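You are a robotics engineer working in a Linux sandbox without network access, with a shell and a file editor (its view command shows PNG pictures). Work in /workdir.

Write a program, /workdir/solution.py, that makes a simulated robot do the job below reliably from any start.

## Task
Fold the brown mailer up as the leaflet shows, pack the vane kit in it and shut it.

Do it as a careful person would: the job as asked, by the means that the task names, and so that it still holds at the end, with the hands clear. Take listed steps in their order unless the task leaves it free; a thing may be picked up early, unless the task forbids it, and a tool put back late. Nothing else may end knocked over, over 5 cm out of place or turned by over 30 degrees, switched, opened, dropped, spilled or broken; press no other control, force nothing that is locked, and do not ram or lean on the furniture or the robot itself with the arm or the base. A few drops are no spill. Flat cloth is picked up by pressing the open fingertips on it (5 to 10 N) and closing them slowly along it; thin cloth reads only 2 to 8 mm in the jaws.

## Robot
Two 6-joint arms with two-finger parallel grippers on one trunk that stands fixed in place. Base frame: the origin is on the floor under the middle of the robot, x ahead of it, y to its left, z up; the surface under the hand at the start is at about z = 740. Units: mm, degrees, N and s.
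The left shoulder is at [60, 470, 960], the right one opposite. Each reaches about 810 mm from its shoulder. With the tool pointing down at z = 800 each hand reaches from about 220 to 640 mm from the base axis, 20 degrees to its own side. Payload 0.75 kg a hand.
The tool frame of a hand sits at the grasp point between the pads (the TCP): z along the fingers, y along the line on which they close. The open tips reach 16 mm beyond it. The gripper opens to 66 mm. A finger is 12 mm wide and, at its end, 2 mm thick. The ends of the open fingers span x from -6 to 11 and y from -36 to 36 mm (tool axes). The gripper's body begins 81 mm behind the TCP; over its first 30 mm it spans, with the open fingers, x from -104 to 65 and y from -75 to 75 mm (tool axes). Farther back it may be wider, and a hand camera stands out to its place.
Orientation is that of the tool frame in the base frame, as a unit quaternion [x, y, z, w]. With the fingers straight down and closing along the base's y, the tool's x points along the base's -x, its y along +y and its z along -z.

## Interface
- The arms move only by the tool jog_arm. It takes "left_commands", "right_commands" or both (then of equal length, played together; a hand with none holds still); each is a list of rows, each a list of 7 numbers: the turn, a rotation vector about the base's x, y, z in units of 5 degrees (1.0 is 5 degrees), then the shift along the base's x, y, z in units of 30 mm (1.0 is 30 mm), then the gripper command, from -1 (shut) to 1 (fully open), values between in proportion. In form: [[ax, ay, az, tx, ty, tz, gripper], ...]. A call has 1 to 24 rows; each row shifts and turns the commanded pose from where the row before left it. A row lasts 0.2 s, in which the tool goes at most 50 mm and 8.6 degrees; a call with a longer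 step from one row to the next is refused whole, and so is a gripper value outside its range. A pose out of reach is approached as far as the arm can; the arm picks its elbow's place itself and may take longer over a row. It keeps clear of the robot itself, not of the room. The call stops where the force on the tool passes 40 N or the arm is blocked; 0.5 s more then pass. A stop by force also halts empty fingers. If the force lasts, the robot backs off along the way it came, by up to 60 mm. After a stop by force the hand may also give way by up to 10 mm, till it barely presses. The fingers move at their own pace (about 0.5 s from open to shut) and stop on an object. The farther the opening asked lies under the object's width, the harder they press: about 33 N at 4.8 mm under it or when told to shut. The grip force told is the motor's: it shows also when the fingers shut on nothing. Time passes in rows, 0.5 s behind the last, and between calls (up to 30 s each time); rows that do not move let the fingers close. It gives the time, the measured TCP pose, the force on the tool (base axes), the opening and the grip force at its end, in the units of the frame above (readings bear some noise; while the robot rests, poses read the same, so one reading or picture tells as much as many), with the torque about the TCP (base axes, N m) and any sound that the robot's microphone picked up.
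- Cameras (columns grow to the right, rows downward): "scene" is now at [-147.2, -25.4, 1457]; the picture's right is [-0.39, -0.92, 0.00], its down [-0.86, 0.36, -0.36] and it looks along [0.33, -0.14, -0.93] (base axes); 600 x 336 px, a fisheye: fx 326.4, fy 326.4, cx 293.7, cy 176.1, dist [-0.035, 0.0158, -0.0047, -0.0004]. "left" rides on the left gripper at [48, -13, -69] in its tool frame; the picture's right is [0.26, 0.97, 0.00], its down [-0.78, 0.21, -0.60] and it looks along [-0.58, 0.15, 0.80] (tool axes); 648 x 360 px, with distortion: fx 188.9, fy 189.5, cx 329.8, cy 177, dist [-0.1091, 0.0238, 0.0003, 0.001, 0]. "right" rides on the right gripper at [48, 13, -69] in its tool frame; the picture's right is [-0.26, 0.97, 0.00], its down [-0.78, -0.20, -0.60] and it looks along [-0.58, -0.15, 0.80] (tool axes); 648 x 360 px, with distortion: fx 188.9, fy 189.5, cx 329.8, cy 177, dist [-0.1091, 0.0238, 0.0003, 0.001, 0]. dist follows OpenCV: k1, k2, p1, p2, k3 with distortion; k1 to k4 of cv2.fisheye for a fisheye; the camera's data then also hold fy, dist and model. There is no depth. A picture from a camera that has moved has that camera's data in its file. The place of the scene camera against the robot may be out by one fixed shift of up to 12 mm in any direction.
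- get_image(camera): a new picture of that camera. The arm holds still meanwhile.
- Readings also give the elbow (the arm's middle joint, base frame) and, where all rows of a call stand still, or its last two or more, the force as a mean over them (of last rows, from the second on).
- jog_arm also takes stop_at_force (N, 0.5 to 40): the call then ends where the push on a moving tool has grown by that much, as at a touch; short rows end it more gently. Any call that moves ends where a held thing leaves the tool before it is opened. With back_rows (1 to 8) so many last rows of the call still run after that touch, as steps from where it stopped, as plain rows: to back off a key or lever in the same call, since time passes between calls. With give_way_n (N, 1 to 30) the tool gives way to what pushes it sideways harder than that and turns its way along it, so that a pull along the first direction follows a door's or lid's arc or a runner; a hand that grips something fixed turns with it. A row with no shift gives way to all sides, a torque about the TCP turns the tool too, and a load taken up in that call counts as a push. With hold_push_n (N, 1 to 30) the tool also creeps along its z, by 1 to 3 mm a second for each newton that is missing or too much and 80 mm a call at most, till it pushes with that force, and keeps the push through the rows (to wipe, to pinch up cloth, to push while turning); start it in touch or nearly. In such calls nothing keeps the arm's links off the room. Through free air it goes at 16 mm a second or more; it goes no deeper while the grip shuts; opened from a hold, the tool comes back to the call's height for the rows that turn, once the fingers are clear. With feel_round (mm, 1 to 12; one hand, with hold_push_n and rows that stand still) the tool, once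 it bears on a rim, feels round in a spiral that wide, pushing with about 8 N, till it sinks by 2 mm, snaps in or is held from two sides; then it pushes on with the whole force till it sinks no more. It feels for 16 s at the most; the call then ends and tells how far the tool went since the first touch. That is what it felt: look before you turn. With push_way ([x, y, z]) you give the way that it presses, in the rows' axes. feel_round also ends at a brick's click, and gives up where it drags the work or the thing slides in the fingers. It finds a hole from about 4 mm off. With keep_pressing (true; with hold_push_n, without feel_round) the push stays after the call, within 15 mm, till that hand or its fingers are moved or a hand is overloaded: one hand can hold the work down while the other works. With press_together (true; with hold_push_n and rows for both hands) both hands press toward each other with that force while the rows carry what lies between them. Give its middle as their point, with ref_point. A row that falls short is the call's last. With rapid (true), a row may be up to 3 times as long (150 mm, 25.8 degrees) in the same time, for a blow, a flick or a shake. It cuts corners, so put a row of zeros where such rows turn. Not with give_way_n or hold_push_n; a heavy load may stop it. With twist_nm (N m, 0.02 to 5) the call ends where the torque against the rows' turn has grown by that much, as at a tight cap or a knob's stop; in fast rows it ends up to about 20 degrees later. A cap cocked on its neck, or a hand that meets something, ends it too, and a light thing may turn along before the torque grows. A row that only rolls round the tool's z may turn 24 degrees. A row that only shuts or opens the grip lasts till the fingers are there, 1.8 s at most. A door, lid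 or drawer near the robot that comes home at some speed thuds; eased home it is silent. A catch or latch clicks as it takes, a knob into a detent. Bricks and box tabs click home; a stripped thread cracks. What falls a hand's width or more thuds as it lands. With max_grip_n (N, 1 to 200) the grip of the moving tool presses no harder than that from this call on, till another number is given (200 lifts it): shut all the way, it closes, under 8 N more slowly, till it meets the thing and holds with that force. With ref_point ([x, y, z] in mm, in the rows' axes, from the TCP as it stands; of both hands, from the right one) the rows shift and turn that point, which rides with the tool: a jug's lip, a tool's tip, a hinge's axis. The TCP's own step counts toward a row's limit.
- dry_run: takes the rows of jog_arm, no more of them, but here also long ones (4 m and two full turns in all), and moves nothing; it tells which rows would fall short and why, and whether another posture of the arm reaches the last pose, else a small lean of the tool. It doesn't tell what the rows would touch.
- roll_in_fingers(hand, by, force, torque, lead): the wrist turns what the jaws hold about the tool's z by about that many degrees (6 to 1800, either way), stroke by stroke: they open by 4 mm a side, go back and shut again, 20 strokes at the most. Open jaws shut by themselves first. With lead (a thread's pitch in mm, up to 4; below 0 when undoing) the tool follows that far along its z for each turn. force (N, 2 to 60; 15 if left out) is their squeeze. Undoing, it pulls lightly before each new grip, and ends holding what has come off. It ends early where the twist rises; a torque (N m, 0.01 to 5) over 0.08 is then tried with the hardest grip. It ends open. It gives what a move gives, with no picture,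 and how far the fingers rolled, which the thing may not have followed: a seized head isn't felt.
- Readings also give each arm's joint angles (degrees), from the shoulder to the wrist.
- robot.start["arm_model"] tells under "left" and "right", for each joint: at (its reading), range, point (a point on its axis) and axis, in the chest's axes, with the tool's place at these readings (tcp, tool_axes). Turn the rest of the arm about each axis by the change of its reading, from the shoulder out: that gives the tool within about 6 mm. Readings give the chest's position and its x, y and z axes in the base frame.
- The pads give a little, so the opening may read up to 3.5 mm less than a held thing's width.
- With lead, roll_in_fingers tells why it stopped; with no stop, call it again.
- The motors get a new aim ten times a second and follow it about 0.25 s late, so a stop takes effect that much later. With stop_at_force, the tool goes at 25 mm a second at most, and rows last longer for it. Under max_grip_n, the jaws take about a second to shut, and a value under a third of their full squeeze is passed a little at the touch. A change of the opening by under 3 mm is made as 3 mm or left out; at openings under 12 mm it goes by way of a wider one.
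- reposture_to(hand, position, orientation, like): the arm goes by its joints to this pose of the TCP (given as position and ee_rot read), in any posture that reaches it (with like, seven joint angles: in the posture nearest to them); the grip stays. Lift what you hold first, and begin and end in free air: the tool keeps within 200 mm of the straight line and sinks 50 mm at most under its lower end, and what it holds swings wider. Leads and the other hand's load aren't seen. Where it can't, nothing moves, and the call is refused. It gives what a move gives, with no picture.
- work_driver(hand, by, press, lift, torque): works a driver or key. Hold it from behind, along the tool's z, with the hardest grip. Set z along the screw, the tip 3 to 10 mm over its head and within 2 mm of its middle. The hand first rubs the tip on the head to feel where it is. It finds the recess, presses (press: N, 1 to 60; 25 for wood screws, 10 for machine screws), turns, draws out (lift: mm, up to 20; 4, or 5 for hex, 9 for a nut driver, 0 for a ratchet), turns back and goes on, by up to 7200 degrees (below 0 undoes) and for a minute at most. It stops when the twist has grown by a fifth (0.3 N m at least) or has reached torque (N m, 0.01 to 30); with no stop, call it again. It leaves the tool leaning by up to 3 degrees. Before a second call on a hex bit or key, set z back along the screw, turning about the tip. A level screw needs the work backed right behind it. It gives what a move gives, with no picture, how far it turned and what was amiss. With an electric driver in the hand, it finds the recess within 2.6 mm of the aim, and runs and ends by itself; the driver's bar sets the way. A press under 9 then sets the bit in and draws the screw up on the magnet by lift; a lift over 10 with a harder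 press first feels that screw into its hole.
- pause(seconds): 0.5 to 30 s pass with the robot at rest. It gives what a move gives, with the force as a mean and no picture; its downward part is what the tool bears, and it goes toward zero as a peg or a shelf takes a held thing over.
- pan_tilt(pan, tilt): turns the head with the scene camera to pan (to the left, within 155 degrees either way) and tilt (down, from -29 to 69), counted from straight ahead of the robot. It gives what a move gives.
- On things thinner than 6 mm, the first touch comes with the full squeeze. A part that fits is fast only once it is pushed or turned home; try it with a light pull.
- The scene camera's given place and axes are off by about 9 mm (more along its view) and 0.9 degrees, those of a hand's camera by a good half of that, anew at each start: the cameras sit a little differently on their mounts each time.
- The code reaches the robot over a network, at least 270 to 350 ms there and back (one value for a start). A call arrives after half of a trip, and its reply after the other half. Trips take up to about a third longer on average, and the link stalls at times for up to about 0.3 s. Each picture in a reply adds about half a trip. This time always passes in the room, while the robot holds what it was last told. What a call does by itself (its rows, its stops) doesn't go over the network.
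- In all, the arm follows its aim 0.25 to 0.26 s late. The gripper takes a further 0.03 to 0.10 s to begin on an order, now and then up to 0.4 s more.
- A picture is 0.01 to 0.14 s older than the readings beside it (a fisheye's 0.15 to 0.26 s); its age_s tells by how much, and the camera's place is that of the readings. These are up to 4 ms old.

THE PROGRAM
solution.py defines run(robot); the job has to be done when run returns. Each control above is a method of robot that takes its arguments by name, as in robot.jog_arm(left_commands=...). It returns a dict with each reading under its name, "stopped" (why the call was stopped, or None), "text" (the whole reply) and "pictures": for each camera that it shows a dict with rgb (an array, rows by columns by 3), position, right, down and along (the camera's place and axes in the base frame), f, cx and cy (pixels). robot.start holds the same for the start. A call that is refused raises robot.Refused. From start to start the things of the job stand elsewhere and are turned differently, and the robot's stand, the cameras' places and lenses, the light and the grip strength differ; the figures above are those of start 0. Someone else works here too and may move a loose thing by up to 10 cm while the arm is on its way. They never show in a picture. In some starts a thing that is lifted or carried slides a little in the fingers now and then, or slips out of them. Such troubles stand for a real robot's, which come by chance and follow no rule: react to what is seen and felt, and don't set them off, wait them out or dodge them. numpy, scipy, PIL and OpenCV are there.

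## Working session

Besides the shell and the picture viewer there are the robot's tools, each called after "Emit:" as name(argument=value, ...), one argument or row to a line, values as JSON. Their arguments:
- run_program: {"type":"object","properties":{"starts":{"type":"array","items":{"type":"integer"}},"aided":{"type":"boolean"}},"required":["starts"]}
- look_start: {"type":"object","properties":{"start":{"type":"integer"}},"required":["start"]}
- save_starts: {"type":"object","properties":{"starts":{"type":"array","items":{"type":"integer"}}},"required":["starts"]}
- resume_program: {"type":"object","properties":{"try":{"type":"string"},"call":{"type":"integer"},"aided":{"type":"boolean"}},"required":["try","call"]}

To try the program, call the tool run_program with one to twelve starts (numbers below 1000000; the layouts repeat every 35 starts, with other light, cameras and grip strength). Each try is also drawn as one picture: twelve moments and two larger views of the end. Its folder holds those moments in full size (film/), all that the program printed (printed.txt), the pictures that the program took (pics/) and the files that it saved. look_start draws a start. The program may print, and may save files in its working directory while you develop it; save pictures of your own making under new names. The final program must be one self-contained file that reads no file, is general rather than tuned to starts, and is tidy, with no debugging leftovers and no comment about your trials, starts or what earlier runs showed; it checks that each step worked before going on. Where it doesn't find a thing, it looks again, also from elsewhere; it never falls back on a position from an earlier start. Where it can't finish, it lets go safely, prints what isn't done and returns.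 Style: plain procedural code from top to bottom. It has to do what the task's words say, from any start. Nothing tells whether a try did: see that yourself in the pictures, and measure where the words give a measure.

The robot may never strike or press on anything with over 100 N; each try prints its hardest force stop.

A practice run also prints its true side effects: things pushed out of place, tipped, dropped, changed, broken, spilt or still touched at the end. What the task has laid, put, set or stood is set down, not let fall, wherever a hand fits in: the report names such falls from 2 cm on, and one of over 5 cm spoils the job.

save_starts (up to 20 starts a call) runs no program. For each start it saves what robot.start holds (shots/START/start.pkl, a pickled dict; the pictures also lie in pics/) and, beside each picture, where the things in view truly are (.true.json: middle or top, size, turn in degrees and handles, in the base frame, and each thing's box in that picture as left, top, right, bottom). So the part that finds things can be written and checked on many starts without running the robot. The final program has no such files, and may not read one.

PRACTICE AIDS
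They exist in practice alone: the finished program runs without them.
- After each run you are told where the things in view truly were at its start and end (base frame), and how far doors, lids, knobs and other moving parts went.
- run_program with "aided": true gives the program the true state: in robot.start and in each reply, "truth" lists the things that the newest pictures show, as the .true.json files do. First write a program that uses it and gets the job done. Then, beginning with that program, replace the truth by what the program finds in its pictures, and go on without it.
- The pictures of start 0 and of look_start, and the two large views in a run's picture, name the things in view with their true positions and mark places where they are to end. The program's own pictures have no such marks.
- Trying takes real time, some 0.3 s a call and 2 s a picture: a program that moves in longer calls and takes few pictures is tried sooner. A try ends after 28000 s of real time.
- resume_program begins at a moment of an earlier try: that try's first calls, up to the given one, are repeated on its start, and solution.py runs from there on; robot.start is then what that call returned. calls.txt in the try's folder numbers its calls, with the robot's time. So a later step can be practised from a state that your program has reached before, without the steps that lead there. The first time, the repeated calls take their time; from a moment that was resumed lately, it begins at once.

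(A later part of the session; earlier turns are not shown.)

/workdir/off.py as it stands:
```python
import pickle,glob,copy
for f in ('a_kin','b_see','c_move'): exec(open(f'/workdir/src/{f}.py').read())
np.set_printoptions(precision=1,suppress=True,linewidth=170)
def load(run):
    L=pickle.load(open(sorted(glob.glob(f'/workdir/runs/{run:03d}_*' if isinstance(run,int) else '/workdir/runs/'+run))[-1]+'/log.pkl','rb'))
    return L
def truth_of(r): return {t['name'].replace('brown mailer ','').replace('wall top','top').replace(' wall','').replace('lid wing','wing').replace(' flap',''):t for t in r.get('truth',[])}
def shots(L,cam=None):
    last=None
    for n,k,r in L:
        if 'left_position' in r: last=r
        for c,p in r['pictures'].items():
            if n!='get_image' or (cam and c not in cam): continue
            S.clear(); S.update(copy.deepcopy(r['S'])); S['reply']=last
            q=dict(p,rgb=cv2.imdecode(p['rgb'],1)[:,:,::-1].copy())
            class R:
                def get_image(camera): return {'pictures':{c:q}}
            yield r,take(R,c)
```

```bash
cd /workdir; cat src/b_see.py
```

```text
# ---------------------------------------------------------------- what is known
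# One vector holds every estimate, with one covariance: each arm's joint errors, the scene camera's error,
# the mailer's place and turn, its crease angles, and the passing error of the camera in use.

JOINTS = {'left': slice(0, 6), 'right': slice(6, 12)}
HEAD, PLACE, ANGLES, JITTER = slice(12, 18), slice(18, 21), slice(21, 37), slice(37, 43)
CAMERA_AXES = np.array([[0.2558, -0.7764, -0.576], [0.9667, 0.2058, 0.1519], [0.0006, -0.5957, 0.8032]])

S = {}


def start_state(robot):
    spread = np.r_[[0.7, 1.0, 1.0, 2.5, 2.5, 2.5] * 2, [6, 6, 9, 0.7, 0.7, 0.7], [20, 20, 5], [0.05] * 16, [1] * 6]
    S.update(x=np.zeros(43), P=np.diag(spread**2), lying='base', reply=robot.start, head=None, white={}, mount={}, aim={},
             goal={}, sent={}, lead={}, trail={}, push={}, grip={}, clicks=0, done=set(), carrying=False)
    S['x'][PLACE] = WORK_PLACE
    for hand in HANDS:
        flip = np.diag([1, SIDE[hand], 1])
        S['mount'][hand] = (flip @ [47.5, -13.0, -69.6], flip @ CAMERA_AXES @ np.diag([SIDE[hand], 1, 1]))
        S['grip'][hand] = 1.0
        S['trail'][hand] = np.array([[0.25, 1.8, 0.6, 0.35, 0.35, 0.4], [-0.25, -0.4, -0.3, -0.35, -0.35, -0.4]])
        rest_where_it_is(hand)


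def reading(hand):
    reply = S['reply']
    return np.array(reply[hand + '_position'], float), Rotation.from_quat(reply[hand + '_ee_rot']).as_matrix()


def width(hand):
    return S['reply'][hand + '_gripper_width']


def joints(hand):
    return inverse(hand, *reading(hand), np.delete(S['reply'][hand + '_joint angles'], 2) * SENSE[hand])


def mailer_pose(x=None):
    px, py, turn = (S['x'] if x is None else x)[PLACE]
    return np.array([px, py, TABLE]), rz(turn)


def angle(name):
    return S['x'][ANGLES][CREASES.index(name)]


def forget(index, spread):
    """Cuts estimates loose from the others and gives them a new spread."""
    for i, s in zip(index, np.broadcast_to(spread, len(index))):
        S['P'][i, :] = S['P'][:, i] = 0
        S['P'][i, i] = s * s


def expect(name, value, spread):
    i = ANGLES.start + CREASES.index(name)
    S['x'][i] = value
    forget([i], spread)


def may_have_moved(mm, degrees):
    S['P'][PLACE, PLACE] += np.diag([mm * mm, mm * mm, degrees * degrees])


# ---------------------------------------------------------------- cameras

def project(pic, pts):
    """Pixels of points that are given in the camera's own axes."""
    z = np.maximum(pts[..., 2], 1.0)
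    x, y = pts[..., 0] / z, pts[..., 1] / z
    k, r2 = pic['dist'], x * x + y * y
    if pic['model'] == 'fisheye':
        r = np.sqrt(r2) + 1e-9
        t = np.arctan(r)
        s = t * (1 + k[0] * t**2 + k[1] * t**4 + k[2] * t**6 + k[3] * t**8) / r
        u, v = x * s, y * s
    else:
        near = np.minimum(r2, 6.0)
        s = 1 + k[0] * near + k[1] * near**2
        u = x * s + 2 * k[2] * x * y + k[3] * (r2 + 2 * x * x)
        v = y * s + k[2] * (r2 + 2 * y * y) + 2 * k[3] * x * y
    return np.stack([pic['f'] * u + pic['cx'], pic['fy'] * v + pic['cy']], -1)


def take(robot, camera):
    pic = dict(robot.get_image(camera=camera)['pictures'][camera], name=camera)
    if camera in HANDS:
        pic['joints'] = joints(camera)
    rgb = cv2.GaussianBlur(pic['rgb'].astype(np.float32), (0, 0), 0.7)
    red, blue, light = rgb[..., 0], rgb[..., 2], rgb.max(2)
    plain = (light > 0.7 * np.percentile(light, 90)) & (np.abs(red - blue) < 0.25 * light)
    if camera not in S['white']:
        S['white'][camera] = np.median(rgb[plain], 0)
    rgb = rgb / S['white'][camera]
    light, brown = rgb.max(2), rgb[..., 0] - rgb[..., 2]
    vote = (np.where(brown > 0.22 * light, 1, -1) * (light > 0.4)).astype(np.float32)
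    return dict(pic, light=light, brown=brown, vote=vote, blue=rgb[..., 2] - rgb[..., :2].max(2))


def camera_pose(pic, x=None):
    x = S['x'] if x is None else x
    if pic['name'] == 'scene':
        R = np.column_stack([pic['right'], pic['down'], pic['along']]) @ rotmat(x[HEAD][3:])
        p = pic['position'] + R @ x[HEAD][:3]
    else:
        hand = pic['name']
        p, R = forward(hand, pic['joints'] + x[JOINTS[hand]])
        p, R = p + R @ S['mount'][hand][0], R @ S['mount'][hand][1]
    return p + x[JITTER][:3], rotmat(x[JITTER][3:]) @ R


def pixels(pic, points, x=None):
    p, R = camera_pose(pic, x)
    return project(pic, (points - p) @ R)


def sample(image, uv, outside=0.0):
    return map_coordinates(image, [uv[..., 1], uv[..., 0]], order=1, cval=outside)


def finger_edges():
    """Points on the outline of the open fingertips in the tool's axes, each with the way its edge runs."""
    points, runs = [], []
    for s in (-1, 1):
        a, b = np.array([-1.8, 33 * s, 16]), np.array([8.4, 33.15 * s, 16])
        from_a, from_b = np.array([-0.32, 0.08 * s, -1]), np.array([0.2, 0.43 * s, -1])
        for t in np.arange(2, 26, 1.5):
            points += [a + from_a * t, b + from_b * t]
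            runs += [-from_a * s, from_b * s]
        for t in np.arange(0.2, 0.81, 0.075):
            points.append(a + (b - a) * t)
            runs.append(unit(b - a) * s)
    return np.array(points), np.array(runs)


def find_mount(pic):
    """Finds where the camera sits on the hand from the open fingertips in its picture."""
    hand = pic['name']
    place, axes = S['mount'][hand]
    points, runs = finger_edges()

    def seen(shift):
        return project(pic, (points - place - shift[..., None, :]) @ axes)

    run = project(pic, (points + 0.1 * runs - place) @ axes) - seen(np.zeros(3))
    out = np.c_[run[:, 1], -run[:, 0]] / np.linalg.norm(run, axis=1)[:, None]
    dark = np.minimum(pic['light'], 0.6)
    best = np.zeros(3)
    for step, count, gap, blur in ((1.5, 10, 2.5, 1.5), (0.5, 4, 1.2, 0.7), (0.15, 4, 0.8, 0.4)):
        span = np.arange(-count, count + 1) * step
        shifts = best + np.stack(np.meshgrid(span, span, span), -1).reshape(-1, 3)
        uv, image = seen(shifts), cv2.GaussianBlur(dark if step > 0.2 else pic['light'], (0, 0), blur)
        score = (sample(image, uv + gap * out) - sample(image, uv - gap * out)).mean(1)
        best = shifts[score.argmax()]
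    uv = seen(best)
    contrast = sample(dark, uv + 2.5 * out) - sample(dark, uv - 2.5 * out)
    if np.mean(contrast > 0.1) < 0.75:
        return False
    S['mount'][hand] = (place + best, axes)
    return True


# ---------------------------------------------------------------- following the mailer in pictures

def folded(x, panel, flat):
    """Base-frame places of points of the flat blank."""
    frames = panel_frames(x[ANGLES], S['lying']).values()
    R, t = np.array([f[0] for f in frames]), np.array([f[1] for f in frames])
    origin, axes = mailer_pose(x)
    return (np.einsum('nij,nj->ni', R[panel], flat) + t[panel]) @ axes.T + origin


def silhouette(pic, x):
    """The mailer's expected outline: the rim points on it, their pixels, the outward directions, and its mask."""
    faces = [np.c_[RIM_PLACE, np.full(len(RIM_PLACE), z)] for z in (0.0, CARD)]
    under, over = [pixels(pic, folded(x, RIM_PANEL, f), x) for f in faces]
    along = pixels(pic, folded(x, RIM_PANEL, faces[1] + np.c_[-RIM_OUT[:, 1], RIM_OUT[:, 0], 0 * RIM_PANEL]), x) - over
    stretch = np.linalg.norm(along, axis=1) + 1e-9
    out = np.c_[along[:, 1], -along[:, 0]] / stretch[:, None]
    mask = np.zeros(pic['light'].shape, np.uint8)
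    for k in range(len(PANELS)):
        rims = [np.round(np.clip(uv[RIM_PANEL == k], -3000, 3000) * 8).astype(np.int32) for uv in (under, over)]
        for rim in rims + [(rims[0] + rims[1]) // 2]:
            cv2.fillPoly(mask, [rim], 1, shift=3)
    mask = mask.astype(np.float32)
    found = []
    for way in (out, -out):
        upper = ((over - under) * way).sum(1) > 0
        uv = np.where(upper[:, None], over, under)
        free = sum(sample(mask, uv + d * way, 1.0) for d in (2.0, 3.5, 5.0)) < 0.3
        keep = np.flatnonzero(free & (sample(mask, uv - 2 * way) > 0.7) & RIM_PLAIN & (stretch > 0.12))
        found.append((RIM_PANEL[keep], np.where(upper[:, None], faces[1], faces[0])[keep], uv[keep], way[keep]))
    return [np.concatenate(part) for part in zip(*found)] + [mask]


def card_edges(pic, uv, out, reach):
    """How far along each outward direction the card gives way to the table, and whether such an edge was found."""
    steps = np.arange(-np.ceil(reach.max()) - 3, np.ceil(reach.max()) + 3.1, 0.5)
    line = uv[:, None] + steps[:, None] * out[:, None]
    brown, light = sample(pic['brown'], line), sample(pic['light'], line)
    fall = brown[:, 4:-8] - brown[:, 8:-4]
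    inside, outside = brown[:, :-12], brown[:, 12:]
    good = (inside > 0.22 * light[:, :-12]) & (inside > 0.09) & (outside < 0.17 * light[:, 12:]) & (light[:, 12:] > 0.45)
    steps = steps[6:-6]
    score = fall * good * (np.abs(steps) <= reach[:, None]) * (1 - 0.4 * (steps / reach[:, None])**2)
    rows, best = np.arange(len(uv))[:, None], score.argmax(1)[:, None]
    around = np.clip(best + np.arange(-3, 4), 0, len(steps) - 1)
    weight = np.maximum(fall[rows, around] - 0.4 * fall[rows, best], 0) + 1e-9
    return (weight * steps[around]).sum(1) / weight.sum(1), score.max(1) > 0.03


def track(pic, rounds=9):
    """Brings the estimates into line with the mailer's outline in a picture. Gives the share of it that fits."""
    S['x'][JITTER] = 0
    forget(range(JITTER.start, JITTER.stop), [0.6] * 3 + [0.2] * 3)
    if pic['name'] in HANDS:
        S['P'][JOINTS[pic['name']], JOINTS[pic['name']]] += np.eye(6) * 0.07**2
    prior, x = S['x'], S['x'].copy()
    known = np.linalg.inv(S['P'])
    P = S['P']
    active = np.r_[HEAD if pic['name'] == 'scene' else JOINTS[pic['name']], PLACE, ANGLES, JITTER]
    for i in range(rounds):
        panel, flat, uv, out, _ = silhouette(pic, x)
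        if len(uv) < 10:
            return 0.0
        J = np.zeros((len(uv), len(x)))
        for j in active:
            nudged = x.copy()
            nudged[j] += 0.02
            J[:, j] = ((pixels(pic, folded(nudged, panel, flat), nudged) - uv) * out).sum(1) / 0.02
        doubt = np.sqrt(np.einsum('ni,ij,nj->n', J, S['P'], J)) * 0.62**i
        miss, found = card_edges(pic, uv, out, np.clip(2.5 + 2.5 * doubt, 2.5, 40))
        step = np.zeros(len(x))
        for _ in range(4):
            weight = found / (1 + ((miss - J @ step) / (0.7 + doubt))**2) / (1.5 + doubt)**2
            P = np.linalg.inv(known + J.T @ (weight[:, None] * J))
            step = P @ (J.T @ (weight * miss) + known @ (prior - x))
        x = x + step
    visible = (sample(pic['light'], uv + 3 * out) > 0.45) & (sample(pic['light'], uv - 3 * out) > 0.3)
    fits = found & (np.abs(miss) < 1.5)
    share = (fits & visible).sum() / (visible.sum() + 10.0)
    if share > 0.4:
        S.update(x=x, P=P)
    return share


def from_above(pic, height, xs, ys):
    """Pixels of a level grid, for looking at the picture as a map."""
    X, Y = np.meshgrid(xs, ys, indexing='ij')
    return pixels(pic, np.stack([X, Y, np.full_like(X, height)], -1))


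def find_mailer(pic):
    """Searches the whole table for the mailer's shape as it is folded now."""
    cell = 5.0
    xs, ys = np.arange(-200, 1000, cell), np.arange(-700, 800, cell)
    vote = sample(pic['vote'], from_above(pic, TABLE, xs, ys))
    eye, x = camera_pose(pic)[0], S['x'].copy()
    best = (-1.0,)
    for turn in np.arange(-180, 180, 3.0):
        x[PLACE.stop - 1] = turn
        rim = folded(x, RIM_PANEL, np.c_[RIM_PLACE, np.zeros(len(RIM_PLACE))]) - eye
        cast = (eye + rim * (TABLE - eye[2]) / rim[:, 2:])[:, :2] - x[PLACE][:2]
        shape = np.zeros((121, 121), np.uint8)
        for k in range(len(PANELS)):
            cv2.fillPoly(shape, [np.round((cast[RIM_PANEL == k, ::-1] / cell + 60) * 8).astype(np.int32)], 1, shift=3)
        template = 2.0 * shape - cv2.dilate(shape, np.ones((7, 7)))
        score = cv2.matchTemplate(vote, template.astype(np.float32), cv2.TM_CCORR) / np.abs(template).sum()
        i, j = np.unravel_index(score.argmax(), score.shape)
        best = max(best, (score[i, j], xs[i + 60], ys[j + 60], turn))
    if best[0] > 0.35:
        S['x'][PLACE] = best[1:]
        forget(range(PLACE.start, PLACE.stop), [15, 15, 3])


def find_bend(pic, names):
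    """Picks the bend of these creases, all alike, with which the mailer best covers what is brown in a picture."""
    def likeness(bend):
        x = S['x'].copy()
        x[[ANGLES.start + CREASES.index(name) for name in names]] = bend
        return (silhouette(pic, x)[-1] * pic['vote']).sum() - 1.5 * abs(bend - angle(names[0]))

    best = max([angle(names[0]), *range(-18, 97, 6)], key=likeness)
    for name in names:
        expect(name, best, 5)


KIT = np.array([86.0, 48.0, 26.0])


def find_kit(pic, floor=TABLE):
    """Place and turn of the blue box with the white label, or None."""
    blue = ((pic['blue'] > 0.1) & (pic['blue'] > 0.2 * pic['light'])).astype(np.uint8)
    count, labels = cv2.connectedComponents(cv2.dilate(blue, np.ones((5, 5))))
    xs, ys = np.arange(50, 750, 8.0), np.arange(-550, 550, 8.0)
    grid = from_above(pic, floor + KIT[2] / 2, xs, ys)
    corners = np.array([[x, y, z] for x in (-0.5, 0.5) for y in (-0.5, 0.5) for z in (0, 1)]) * KIT
    ways = np.array([rz(a)[:2, 0] for a in range(0, 360, 12)]).T
    best = (0.04, None)
    for k in range(1, count):
        blob = np.argwhere((labels == k) & (blue > 0))[:, ::-1]
        if len(blob) < 50:
            continue
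        inside = cv2.fillConvexPoly(np.zeros_like(blue), cv2.convexHull(blob.astype(np.int32)), 1)
        gap = np.linalg.norm(grid - blob.mean(0), axis=2)
        if not 0.15 < blue[inside > 0].mean() < 0.85 or gap.min() > 12:
            continue
        i, j = np.unravel_index(gap.argmin(), gap.shape)
        extent = (blob @ ways).max(0)

        def miss(kit):
            short = (pixels(pic, corners @ rz(kit[2]).T + [kit[0], kit[1], floor]) @ ways).max(0) - extent
            return short - 0.75 * short.mean()

        for turn in (0, 60, 120):
            fit = least_squares(miss, [xs[i], ys[j], turn], loss='soft_l1')
            error = np.sqrt(np.mean(fit.fun**2) / inside.sum())
            if error < best[0]:
                best = (error, fit.x)
    return best[1]
```

```bash
cd /workdir; cat src/d_prep.py src/h_pack.py src/i_lid.py src/j_run.py src/z_dev.py
```

```text
# ---------------------------------------------------------------- looking, pressing, sliding

# the left hand's place, heading, tilt, roll and way of bending its wrist; the right hand mirrors it
VIEWS = ((370, 170, 190, 50, 0, 0, 1), (280, 150, 120, 60, 10, -50, 1), (400, 160, 100, 90, 30, 80, 1),
         (330, 140, 90, 110, 45, 0, -1), (420, 150, 110, 100, 25, -20, -1))


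def go_home(robot, *hands):
    """Lifts the hands straight up out of the work, then takes them aside."""
    rise = {h: goal_pose(h)._replace(push=np.zeros(3)) for h in hands or HANDS
            if np.linalg.norm(goal_pose(h).place - home(h).place) > 15}
    if rise:
        go(robot, **{h: [p, shifted(p, UP * np.clip(TABLE + 130 - p.place[2], 0, 110))] for h, p in rise.items()}, step=30)
        travel(robot, **{h: home(h) for h in rise})


def lift_off(robot, hand, back=60, rise=30):
    """Takes the push off a hand and draws it away."""
    pose = goal_pose(hand)._replace(push=np.zeros(3))
    move(robot, hand, [pose, backed(pose, 15)], step=12)
    move(robot, hand, [shifted(backed(pose, back), rise * UP)])


def survey(robot, *doubtful):
    """Finds the mailer with the head's camera, wherever it has got to, and how far some groups of creases are bent."""
    go_home(robot)
    for head in ((0, 50), (20, 55), (-20, 55), (0, 42)):
        if S['head'] != head:
            S['reply'], S['head'] = robot.pan_tilt(pan=head[0], tilt=head[1]), head
        pic = take(robot, 'scene')
        may_have_moved(8, 3)
        share = track(pic)
        if share < 0.65:
            find_mailer(pic)
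            share = track(pic)
        if doubtful:
            for names in doubtful:
                find_bend(pic, names)
            may_have_moved(4, 2)
            share = track(pic)
        if share > 0.55:
            return pic
    raise Trouble('the mailer is not to be seen')


def look(robot, camera):
    """Makes sure of where the mailer is before a hand goes in."""
    may_have_moved(2.5, 1)
    pic = take(robot, camera)
    if track(pic) < 0.55:
        raise Trouble('the mailer is not where it was')
    return pic


def calibrate(robot):
    """Looks at the mailer from several postures, which tells each arm's errors."""
    for x, y, z, heading, tilt, roll, wrist in VIEWS:
        travel(robot, wrist=wrist,
               **{h: Pose(np.array([x, y * s, TABLE + z]), axes(-heading * s, tilt, roll * s), 1.0) for h, s in SIDE.items()})
        for hand in HANDS:
            pic = take(robot, hand)
            if hand + ' camera' not in S['done'] and find_mount(pic):
                S['done'].add(hand + ' camera')
            track(pic)


def press(robot, force, **poses):
    """Lowers hands from just above these poses until they bear on what is there with this force."""
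    go(robot, **{h: [shifted(p, 10 * UP)] for h, p in poses.items()})
    go(robot, **{h: [p, p._replace(push=-0.4 * force * UP)] for h, p in poses.items()}, step=5)
    for _ in range(3):
        short = {h: force - S['reply'][h + '_ft_force'][2] for h in poses}
        if max(np.abs(list(short.values()))) < 4:
            return
        go(robot, **{h: [p._replace(push=S['push'][h] - 0.7 * short[h] * UP)] for h, p in poses.items()}, step=5)


def fingertip(hand, place):
    """Shut fingers on a place, leaning toward their shoulder as far as the reach needs, and away from the trunk."""
    way = place - shoulder(hand)
    tilt = np.clip((np.hypot(*way[:2]) - 480) / 4.5, 5, 45)
    lean = ry(np.clip((300 - place[0]) / 2.2, 0, 28))
    return Pose(place, lean @ axes(np.degrees(np.arctan2(way[1], way[0])), tilt, 30 * SIDE[hand]), -1.0)


def slide(robot, **ways):
    """Presses fingertips on the first places of their ways and draws what lies under them along."""
    ways = {h: [fingertip(h, p) for p in way] for h, way in ways.items()}
    press(robot, 15, **{h: way[0] for h, way in ways.items()})
    go(robot, **{h: [p._replace(push=S['push'][h] + 4 * unit(p.place - before.place)) for before, p in zip(way, way[1:])]
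                 for h, way in ways.items()}, step=12)
    ends = {h: way[-1]._replace(place=tip_pose(h).place) for h, way in ways.items()}
    go(robot, **{h: [p, shifted(p, 30 * UP)] for h, p in ends.items()}, step=12)


def look_for_kit(robot):
    """Finds the kit, with the head's camera or else with a hand's."""
    kit = find_kit(take(robot, 'scene'))
    for hand, x, y in (('right', 330, -150), ('right', 480, -200), ('right', 300, -330), ('left', 380, 130)):
        if kit is None:
            travel(robot, **{hand: Pose(np.array([x, y, TABLE + 240.0]), axes(-60 * SIDE[hand]), 1.0)})
            kit = find_kit(take(robot, hand))
            go_home(robot)
    if kit is None:
        raise Trouble('the vane kit is not to be seen')
    return kit


def clear_table(robot):
    """Slides the kit aside, out of the way of the blank and the hands."""
    for _ in range(5):
        go_home(robot)
        kit = look_for_kit(robot)
        if np.linalg.norm(kit[:2] - KIT_PLACE) < 40:
            return
        travel(robot, right=fingertip('right', np.r_[kit[:2], TABLE + 90])._replace(grip=1.0))
        near = find_kit(take(robot, 'right'))
        if near is not None and np.linalg.norm(near[:2] - kit[:2]) < 45:
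            move(robot, 'right', [fingertip('right', np.r_[near[:2], TABLE + 60])])
            slide(robot, right=[np.r_[p, TABLE + KIT[2] + 2] for p in np.linspace(near[:2], KIT_PLACE, 6)])
    raise Trouble('the vane kit could not be moved aside')


def stroke(start, end):
    """The ways of one or two fingertips that take the blank from one place and turn to another, or None."""
    spots = [(s * x, y) for s in (-1, 1) for x, y in ((172, 0), (115, 0), (55, -78), (45, 155), (55, 78), (0, 35), (0, 0))]
    ways = [np.array([np.r_[p[:2], TABLE + CARD + 1] + rz(p[2]) @ [*spot, 0] for p in np.linspace(start, end, 7)])
            for spot in spots]
    far = {h: np.array([np.hypot(*(w - shoulder(h))[:, :2].T).max() if w[:, 0].min() > 258 else 1e3 for w in ways]) for h in HANDS}
    if start[2] == end[2]:
        cost, hand, i = min((np.hypot(*spot) + 3 * max(far[h][i] - 520, 0) + 0.1 * far[h][i], h, i)
                            for h in HANDS for i, spot in enumerate(spots))
        return {hand: ways[i]}
    pairs = [((a - b)[:, 1].min(), i, j) for i, a in enumerate(ways) for j, b in enumerate(ways)
             if far['left'][i] < 600 and far['right'][j] < 600]
    apart, i, j = max(pairs, default=(0, 0, 0))
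    return {'left': ways[i], 'right': ways[j]} if apart > 150 else None


def offset_from(place):
    """How far the mailer has to go, and to turn, to come to a place."""
    return np.r_[place[:2] - S['x'][PLACE][:2], wrap(place[2] - S['x'][PLACE][2])]


def square_up(robot):
    """Slides and turns the blank to where both hands reach its front wall. It is turned near the robot,
    where its long end has room to swing."""
    for _ in range(12):
        survey(robot)
        start, off = S['x'][PLACE].copy(), offset_from(FIRST_PLACE)
        if np.hypot(*off[:2]) < 10 and abs(off[2]) < 4:
            return
        most = np.clip(off[2], -50, 50) if abs(off[2]) > 2.5 and np.hypot(*off[:2]) < 130 else 0
        for turn in (most, most / 2, 0):
            end = start + [off[0] - 25 * (abs(off[2] - turn) > 20), off[1], turn]
            ways = stroke(start, end)
            if ways:
                break
        travel(robot, **{h: fingertip(h, way[0] + 60 * UP) for h, way in ways.items()})
        slide(robot, **ways)
        S['x'][PLACE] = end
        may_have_moved(10, 4)
    raise Trouble('the blank could not be brought square')


def get_ready(robot):
    """Learns the errors of arms and cameras and makes room on the table."""
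    for hand in HANDS:
        reposture(robot, hand, joints(hand))
    survey(robot)
    calibrate(robot)
    clear_table(robot)
    square_up(robot)
    calibrate(robot)


# ---------------------------------------------------------------- the kit

def steady(robot, hand, force):
    """Bears on the outer edge of a side wall's top, which keeps the mailer still and leaves its inside free."""
    def top():
        return at(-SIDE[hand] * 83, -5, 61, inward(hand), 62, grip=grip_for(60))

    travel(robot, then=[top()], **{hand: shifted(backed(top(), 40), 20 * UP)})
    look(robot, hand)
    move(robot, hand, [shifted(top(), 12 * UP)], step=13)
    settle(robot, hand, 1.2)
    press(robot, force, **{hand: top()})


def kit_pose(kit, height, grip=1.0):
    """The right hand over the kit, closing across its width."""
    return Pose(np.r_[kit[:2], TABLE + height], axes(90 + wrap(kit[2] - 90, 180), 15), grip)


def packing(y, z, grip=None):
    """The right hand over the base, leaning away from the lid."""
    return at(8, y, z, 180, 15, 0, -5, grip=grip)


def is_packed(kit):
    origin, frame = mailer_pose()
    x, y = (kit[:2] - origin[:2]) @ frame[:2, :2]
    return abs(x) < 45 and abs(y) < 32


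def pick_kit(robot, kit):
    travel(robot, then=[kit_pose(kit, 10), packing(4, 15)], right=kit_pose(kit, 90))
    near = find_kit(take(robot, 'right'))
    if near is None or np.linalg.norm(near[:2] - kit[:2]) > 45:
        raise Trouble('the vane kit is not where it was')
    move(robot, 'right', [kit_pose(near, 45)])
    settle(robot, 'right', 1.5)
    move(robot, 'right', [kit_pose(near, 10)], step=13)
    settle(robot, 'right')
    move(robot, 'right', [kit_pose(near, 10, -1.0)], rest=1, max_grip_n=15)
    feel('right', 42, 53, 'the vane kit')
    S['carrying'] = True
    move(robot, 'right', [kit_pose(near, 28, -1.0)], step=12)


def pack_kit(robot):
    """Takes the kit low over the table to the mailer's side, lifts it in and sets it down on the base."""
    survey(robot)
    bring_back(robot)
    kit = look_for_kit(robot)
    if not is_packed(kit):
        steady(robot, 'left', 13)
        pick_kit(robot, kit)
        over = packing(-25, 88, -1.0)
        beside = shifted(over, mailer_pose()[1] @ [185, 0, 0])
        travel(robot, then=[over, packing(4, 15)], right=shifted(beside, -60 * UP))
        feel('right', 42, 53, 'the vane kit')
        move(robot, 'right', [beside, over, packing(-20, 78), packing(3, 72)], step=20)
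        feel('right', 42, 53, 'the vane kit')
        settle(robot, 'right')
        move(robot, 'right', [packing(3, 14), packing(3, 14)._replace(push=-3 * UP)], step=8)
        move(robot, 'right', [packing(3, 14, grip_for(56))], rest=1, max_grip_n=200)
        S['carrying'] = False
        move(robot, 'right', [packing(3, 40), packing(-3, 62), packing(-25, 85)], step=12)
        lift_off(robot, 'left')
        survey(robot)
        if not is_packed(look_for_kit(robot)):
            raise Trouble('the vane kit is not in the mailer')
    S['done'].add('kit')


# ---------------------------------------------------------------- the lid

def fold_wing(robot, hand):
    """The other hand holds the lid from above meanwhile."""
    holder = OTHER[hand]

    def astride(opening, rise=0):
        return at(SIDE[holder] * (12 - rise / 2), 52.5, 143 + rise, inward(holder), 20 + rise / 4, grip=grip_for(opening))

    survey(robot)
    bring_back(robot)
    travel(robot, then=[astride(0)], **{holder: astride(44, 80)})
    look(robot, holder)
    move(robot, holder, [astride(44, 75), astride(36)], step=15)
    settle(robot, holder)
    move(robot, holder, [astride(0)], rest=2)
    feel(holder, 1, 5, 'the lid')
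    move(robot, holder, [astride(0)._replace(push=-5 * UP)], step=6)
    if f'{hand} wing' not in S['done']:
        fold_flap(robot, hand, 'wing')
    move(robot, holder, [astride(0), astride(30)], rest=1)
    move(robot, holder, [astride(30, 80)], step=15)
    may_have_moved(3, 2)


def tuck_grip(lid, tuck, opening=0.0, radius=19.0, tilt=17.0):
    """The right hand astride the tuck flap, at this radius from its crease, for given bends of lid and flap."""
    origin, frame = mailer_pose()
    place = [-19, 53, 54.25] + rx(lid) @ [0, 0, 101.6] + rx(lid + tuck) @ [0, 0, radius]
    return Pose(origin + frame @ place, frame @ rx(lid + tuck) @ axes(180, tilt), grip_for(opening))


def bend_tuck(robot):
    """The right hand takes the tuck flap from above and turns it forward while the lid leans back."""
    bends = [(0, 0), (-3, 25), (-10, 50), (-20, 75), (-32, 100), (-42, 116), (-50, 130)]
    travel(robot, then=[tuck_grip(*b) for b in bends], right=tuck_grip(0, 0, 44, 75, 32))
    look(robot, 'right')
    first = angle('lid'), angle('tuck')
    move(robot, 'right', [tuck_grip(*first, 44, 65, 30), tuck_grip(*first, 36)], step=15)
    settle(robot, 'right')
    move(robot, 'right', [tuck_grip(*first)], rest=2)
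    feel('right', 1, 5, 'the tuck flap')
    move(robot, 'right', [tuck_grip(*b) for b in bends if b[1] > first[1] + 10], step=7)
    wait(robot, 8)
    expect('lid', -17, 6)
    expect('tuck', 75, 5)
    feel('right', 1, 5, 'the tuck flap')
    move(robot, 'right', [tuck_grip(*b) for b in ((-35, 108), (-22, 88), (-12, 76))], step=10)
    move(robot, 'right', [tuck_grip(-12, 76, 24)], rest=1)
    move(robot, 'right', [tuck_grip(-12, 76, 24, 62)], step=12)


# the lid's bend; how far from the tuck flap the rear fingertip bears on it; the hand's turn, opening and push
SHUT = ((-8, 20, 0, 66, 0), (20, 20, 0, 66, 0), (42, 21, 0, 66, 0), (53, 26, 0, 64, 1), (53, 30, 0, 50, 1), (55, 31, 12, 44, 1),
        (58, 32, 23, 39, 2), (68, 32, 27, 38, 4), (76, 32, 19, 37, 5), (78, 31, 10, 60, 5), (84, 28, 3, 60, 6))


def over_lid(lid, inset, turn, opening, push=0.0, tilt=17.0):
    """The right hand astride the corner between lid and tuck flap, with its rear fingertip on the lid."""
    origin, frame = mailer_pose()
    place = [-15, 53, 54.25] + rx(lid) @ [0, CARD / 2, 101.6 - inset] + rx(turn) @ [0, -opening / 2, 1.5]
    return Pose(origin + frame @ place, frame @ rx(turn) @ axes(180, tilt), grip_for(opening), -push * UP)


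def lower_lid(robot):
    """One finger brings the lid down while the other keeps the tuck flap bent so far that it goes in behind the front wall."""
    travel(robot, then=[over_lid(*row) for row in SHUT], right=shifted(over_lid(0, 20, 0, 66, tilt=32), 70 * UP))
    look(robot, 'right')
    first = min(angle('lid') - 10, 40)
    move(robot, 'right', [shifted(over_lid(first, 20, 0, 66, tilt=32), 62 * UP), over_lid(first, 20, 0, 66)], step=15)
    way = [over_lid(*row) for row in SHUT if row[0] > first]
    expect('lid', 52, 10)
    move(robot, 'right', way[:-7], step=10)
    for pose in way[-7:]:
        move(robot, 'right', [pose], step=6)
    press(robot, 12, right=over_lid(90, 28, 3, 60))
    wait(robot, 4)
    lift_off(robot, 'right', 40, 0)


def see_lid(robot):
    """Looks at the lid from the side, to see how far it is down."""
    travel(robot, right=at(210, 0, 60, 180, 35, grip=1.0))
    pic = take(robot, 'right')
    find_bend(pic, ['lid'])
    may_have_moved(3, 1.5)
    track(pic)
    return angle('lid')


def shut_lid(robot):
    survey(robot, ['lid'], ['tuck'])
    bring_back(robot)
    steady(robot, 'left', 18)
    if angle('tuck') < 50 and angle('lid') < 20:
        bend_tuck(robot)
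    lower_lid(robot)
    lift_off(robot, 'left')
    go_home(robot, 'left')
    expect('lid', 89, 3)
    expect('tuck', 88, 4)
    if see_lid(robot) < 84:
        expect('tuck', 65, 8)
        raise Trouble('the lid has sprung open')


# ---------------------------------------------------------------- the job

def draw_back(robot):
    """Sets the kit down if it is in the hand, lets go of the card and takes both hands out of the work."""
    for _ in range(3):
        try:
            if S['carrying'] and width('right') > 40:
                pose = goal_pose('right')
                press(robot, 6, right=shifted(pose, (TABLE + 14 - pose.place[2]) * UP))
            S['carrying'] = False
            poses = {h: goal_pose(h)._replace(push=np.zeros(3)) for h in HANDS
                     if np.linalg.norm(goal_pose(h).place - home(h).place) > 15}
            for hand, pose in poses.items():
                move(robot, hand, [pose._replace(grip=grip_for(min(width(hand) + 20, OPENING)))], rest=1, max_grip_n=200)
            for hand in list(poses)[::-1]:
                lift_off(robot, hand, 50, 15)
            may_have_moved(8, 4)
            go_home(robot)
            return
        except Trouble:
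            S['carrying'] = False


def attempt(robot, tries, step, *args):
    """Does a step. After a mishap the hands draw back, and the step begins again with a fresh look."""
    for left in reversed(range(tries)):
        try:
            return step(robot, *args)
        except Trouble:
            draw_back(robot)
            if not left:
                raise


def run(robot):
    start_state(robot)
    steps = [('making room', 4, get_ready), ('the front wall', 10, raise_front), ('the back wall', 4, raise_back)]
    steps += [(f'the {hand} ears', 4, fold_ears, hand) for hand in HANDS[::-1]]
    steps += [(f'the {hand} side wall', 4, roll_side, hand) for hand in HANDS]
    steps += [(f'the {hand} tabs', 2, seat_tabs, hand) for hand in HANDS]
    steps += [('packing the kit', 6, pack_kit)]
    steps += [(f'the {hand} wing', 4, fold_wing, hand) for hand in HANDS[::-1]]
    steps += [('shutting the lid', 5, shut_lid)]
    for i, (_, *step) in enumerate(steps):
        try:
            attempt(robot, *step)
        except Trouble as trouble:
            print(f'Stopped: {trouble}. Not done: ' + ', '.join(name for name, *_ in steps[i:]) + '.')
            return
    draw_back(robot)
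    print('The mailer is folded, packed and shut.')

import pickle, copy, glob, sys, traceback
def short(t): return t['name'].replace('brown mailer ','').replace('wall top','top').replace(' wall','').replace('lid wing','wing').replace(' flap','')
def where():
    f=sys._getframe(2); out=[]
    while f:
        if f.f_code.co_filename==where.__code__.co_filename and f.f_code.co_name not in ('send','go','move','run','job','attempt','main','f','take','<lambda>','_track','_attempt','step_'): out.append(f'{f.f_code.co_name}:{f.f_lineno-f.f_code.co_firstlineno}')
        f=f.f_back
    return out[::-1]
class Log:
    def __init__(s,robot):
        s.r=robot; s.start=robot.start; s.Refused=robot.Refused; s.log=[('start',{},s.strip(robot.start))]; s.n=0; s.truth={}; s.note(robot.start)
    def note(s,r):
        if 'truth' in r: s.truth=s.truth|{short(t):t for t in r['truth']}
    def strip(s,r):
        d={k:v for k,v in r.items() if k!='pictures'}
        d['pictures']={c:{k:(v if k!='rgb' else cv2.imencode('.png',v[:,:,::-1])[1]) for k,v in p.items()} for c,p in r.get('pictures',{}).items()}
        return d
    def __getattr__(s,n):
        def f(**k):
            st=copy.deepcopy({a:b for a,b in S.items() if a!='reply'})
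            if s.log: s.log[-1][2]['after']=st
            r=getattr(s.r,n)(**k); d=s.strip(r); d['where']=where(); s.n+=1; d['n']=s.n; d['S']=st; s.log.append((n,k,d)); s.note(r)
            return r
        return f
    def mark(s,text): s.log[-1][2].setdefault('marks',[]).append(text)
    def save(s):
        s.log[-1][2]['after']=copy.deepcopy({a:b for a,b in S.items() if a!='reply'})
        pickle.dump(s.log,open('log.pkl','wb'))
np.set_printoptions(precision=1,suppress=True,linewidth=170)
def resume(robot,run,call):
    L=pickle.load(open(sorted(glob.glob(f'/workdir/runs/{run:03d}_*' if isinstance(run,int) else '/workdir/runs/'+run))[-1]+'/log.pkl','rb'))
    i=[j for j,e in enumerate(L) if e[2].get('n')==call][0]
    S.update(L[i][2]['after']); S.update({k:v for k,v in L[i][2]['S'].items() if k in ('goal','lead','grip','push','sent')}); S['reply']=[e[2] for e in L[:i+1] if 'left_position' in e[2]][-1]
    robot.log=[e for e in L[:i+1]]; robot.n=call
    for e in robot.log: e[2]['pictures']={}; robot.note(e[2])
def local(hand):
    o,R=mailer_pose(); return R.T@(tip_pose(hand)[0]-o)
def say(robot,msg='',names=(),hand=None):
    T=robot.truth; m=T.get('brown mailer')
    s=f'[{robot.n}] {msg} '+' '.join(f"{''.join(w[0] for w in n.split()) if ' ' in n else n}={T[n]['now']:.0f}" for n in names if n in T)
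    if m: s+=" M%.0f,%.0f,%.0f,%.0f"%(*m['centre'][:2],m['yaw'],m['tilt'])
    if hand: s+=f" tip{local(hand)} lag{mailer_pose()[1].T@(tip_pose(hand)[0]-goal_pose(hand)[0])} F{S['reply'][hand+'_ft_force']}"
    print(s)
def cheat(robot):
    for n in CREASES:
        if n in robot.truth: expect(n,robot.truth[n]['now'],1.0)
job=run; track0=track; attempt0=attempt
def run(robot):
    global track, attempt
    robot=Log(robot)
    def _track(pic,*a,**k):
        r=track0(pic,*a,**k); robot.mark(f'{r:.2f}'); return r
    def _attempt(robot,tries,step,*args):
        def step_(robot,*args):
            robot.mark(f'>{step.__name__} {args}')
            try: return step(robot,*args)
            except Trouble as e:
                robot.mark(f'TROUBLE {e}'); print(f'[{robot.n}] {step.__name__}: {str(e)[:70]}'); raise
        return attempt0(robot,tries,step_,*args)
    track,attempt=_track,_attempt
    try: main(robot)
    except Trouble as e: print('TROUBLE',e)
    finally: robot.save()
```

```bash
cd /workdir; cat mk.sh sm.py pr.py; ls runs | tail -20; ls runs/069_start44 | head -30
```

```text
cat src/a_*.py src/b_*.py src/c_*.py $(ls src/[d-y]_*.py 2>/dev/null) src/z_dev.py $1 > solution.py; python3 -m py_compile solution.py; date
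"""python3 sm.py RUN            -> one line per step
   python3 sm.py RUN a b names  -> one line per call"""
import sys
from off import *
AB={'front':'F','back':'B','lid':'L','tuck':'T'}
ab=lambda n: AB.get(n) or ''.join(w[0] for w in n.split())
def runs(a):
    return sorted(glob.glob(f'/workdir/runs/{int(a):03d}_*' if a.isdigit() else f'/workdir/runs/{int(a.split("_")[0]):03d}_start{a.split("_")[1]}'))
def mm(T):
    m=T.get('brown mailer'); return 'M%.0f,%.0f,%.0f'%(*m['centre'][:2],m['yaw'])+(f"/{m['tilt']:.0f}" if m['tilt'] else '') if m else ''
for d in runs(sys.argv[1]):
    L=pickle.load(open(d+'/log.pkl','rb')); T={}; shown={}; print('==',d.split('/')[-1]); line=''; low=1
    for n,k,r in L:
        T|=truth_of(r); i=r.get('n',0)
        if len(sys.argv)>2:
            if int(sys.argv[2])<=i<=int(sys.argv[3]):
                names=sys.argv[4].split(',') if len(sys.argv)>4 else []
                now=truth_of(r)
                s=f"{i} {' '.join(r['where'][-2:])} "+' '.join(f"{ab(x)}{now[x]['now']:.0f}" for x in CREASES if ab(x) in names and x in now)+' '+mm(now)
                if 'K' in names and 'vane kit' in now: t=now['vane kit']; s+=' K%.0f,%.0f,%.0f,%.0f/%.0f'%(*t['centre'],t['yaw'],t['tilt'])
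                if n=='get_image': s+=f" {k['camera']} est{r['after']['x'][PLACE]} "+' '.join(f"{ab(x)}{r['after']['x'][ANGLES][j]:.0f}" for j,x in enumerate(CREASES) if ab(x) in names)
                elif 'left_position' in r:
                    S.clear(); S.update(r['S']); S['reply']=r
                    for h in HANDS:
                        if h+'_commands' in k or h[0].upper()+'H' in names:
                            o,R=mailer_pose(); p=tip_pose(h).place
                            s+=f" {h[0]}{np.round(R.T@(p-o)).astype(int)} lag{np.round(R.T@(p-goal_pose(h).place)).astype(int)} F{np.round(R.T@r[h+'_ft_force']).astype(int)} w{r[h+'_gripper_width']}"
                s+=' '+' '.join(r.get('marks',[]))+' '.join(l for l in r.get('text','').splitlines() if 'heard' in l)+(' STOP '+r['stopped'][:50] if r.get('stopped') else '')
                print(re.sub(r' +',' ',s).replace('[ ','['))
            continue
        for m in r.get('marks',[]):
            if m[0] not in '>T': low=min(low,float(m))
        if r.get('stopped'): line+=f" !{i}:{r['where'][-1]}:{r['stopped'][:22]}"
        for l in r.get('text','').splitlines():
            if 'heard' in l: line+=f' ({i} {l[7:]})'
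        for m in r.get('marks',[])+(['>end'] if r is L[-1][2] else []):
            if m[0]=='T': line+=f' [{i} {m[8:60]}]'
            if m[0]=='>':
                ch={x:T[x]['now'] for x in CREASES if x in T and abs(T[x]['now']-shown.get(x,0))>=3}; shown|=ch
                if line: print(line,'->',' '.join(f'{ab(x)}{v:.0f}' for x,v in ch.items()),mm(T),f's{low:.2f}' if low<0.7 else '')
                line=f"{i} "+re.sub(r"[>(),']",'',m).strip(); low=1
    if len(sys.argv)==2: print(line,L[-1][2].get('time_s'))
import sys
from off import *
for d in sorted(glob.glob(f'/workdir/runs/{int(sys.argv[1]):03d}_*')):
    L=pickle.load(open(d+'/log.pkl','rb')); print(d[-8:]); s=''; T={}
    for n,k,r in L:
        T|=truth_of(r)
        if r.get('where') and r['where'][-1].startswith('pry_edge'):
            S.clear(); S.update(r['S']); S['reply']=r
            p=tip_pose('right'); m=T['brown mailer']; R=rz(m['yaw']); t=R.T@(p.place-[*m['centre'][:2],TABLE]); a=R.T@p.axes[:,1]; a*=np.sign(a[1]); w=r['right_gripper_width']
            s+=f" | y{t[1]-w/2:.1f} z{t[2]:.1f} t{np.degrees(-a[2]):.1f} F{r['right_ft_force'][2]:.0f}"+(f" w{w} g{r['right_gripper_force']:.0f} a{T['front']['now']:.0f}" if w<65 else '')
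        elif s: print(r['n'],s); s=''
054_start12
054_start20
054_start3
055_start9
056_start9
057_start9
058_start9
059_start9
060_start9
061_start9
062_start9
063_start9
064_start9
065_start9
066_start9
067_start9
068_start9
069_start36
069_start44
069_start47
calls.txt
film
film.png
log.pkl
pics
printed.txt
solution.py
```

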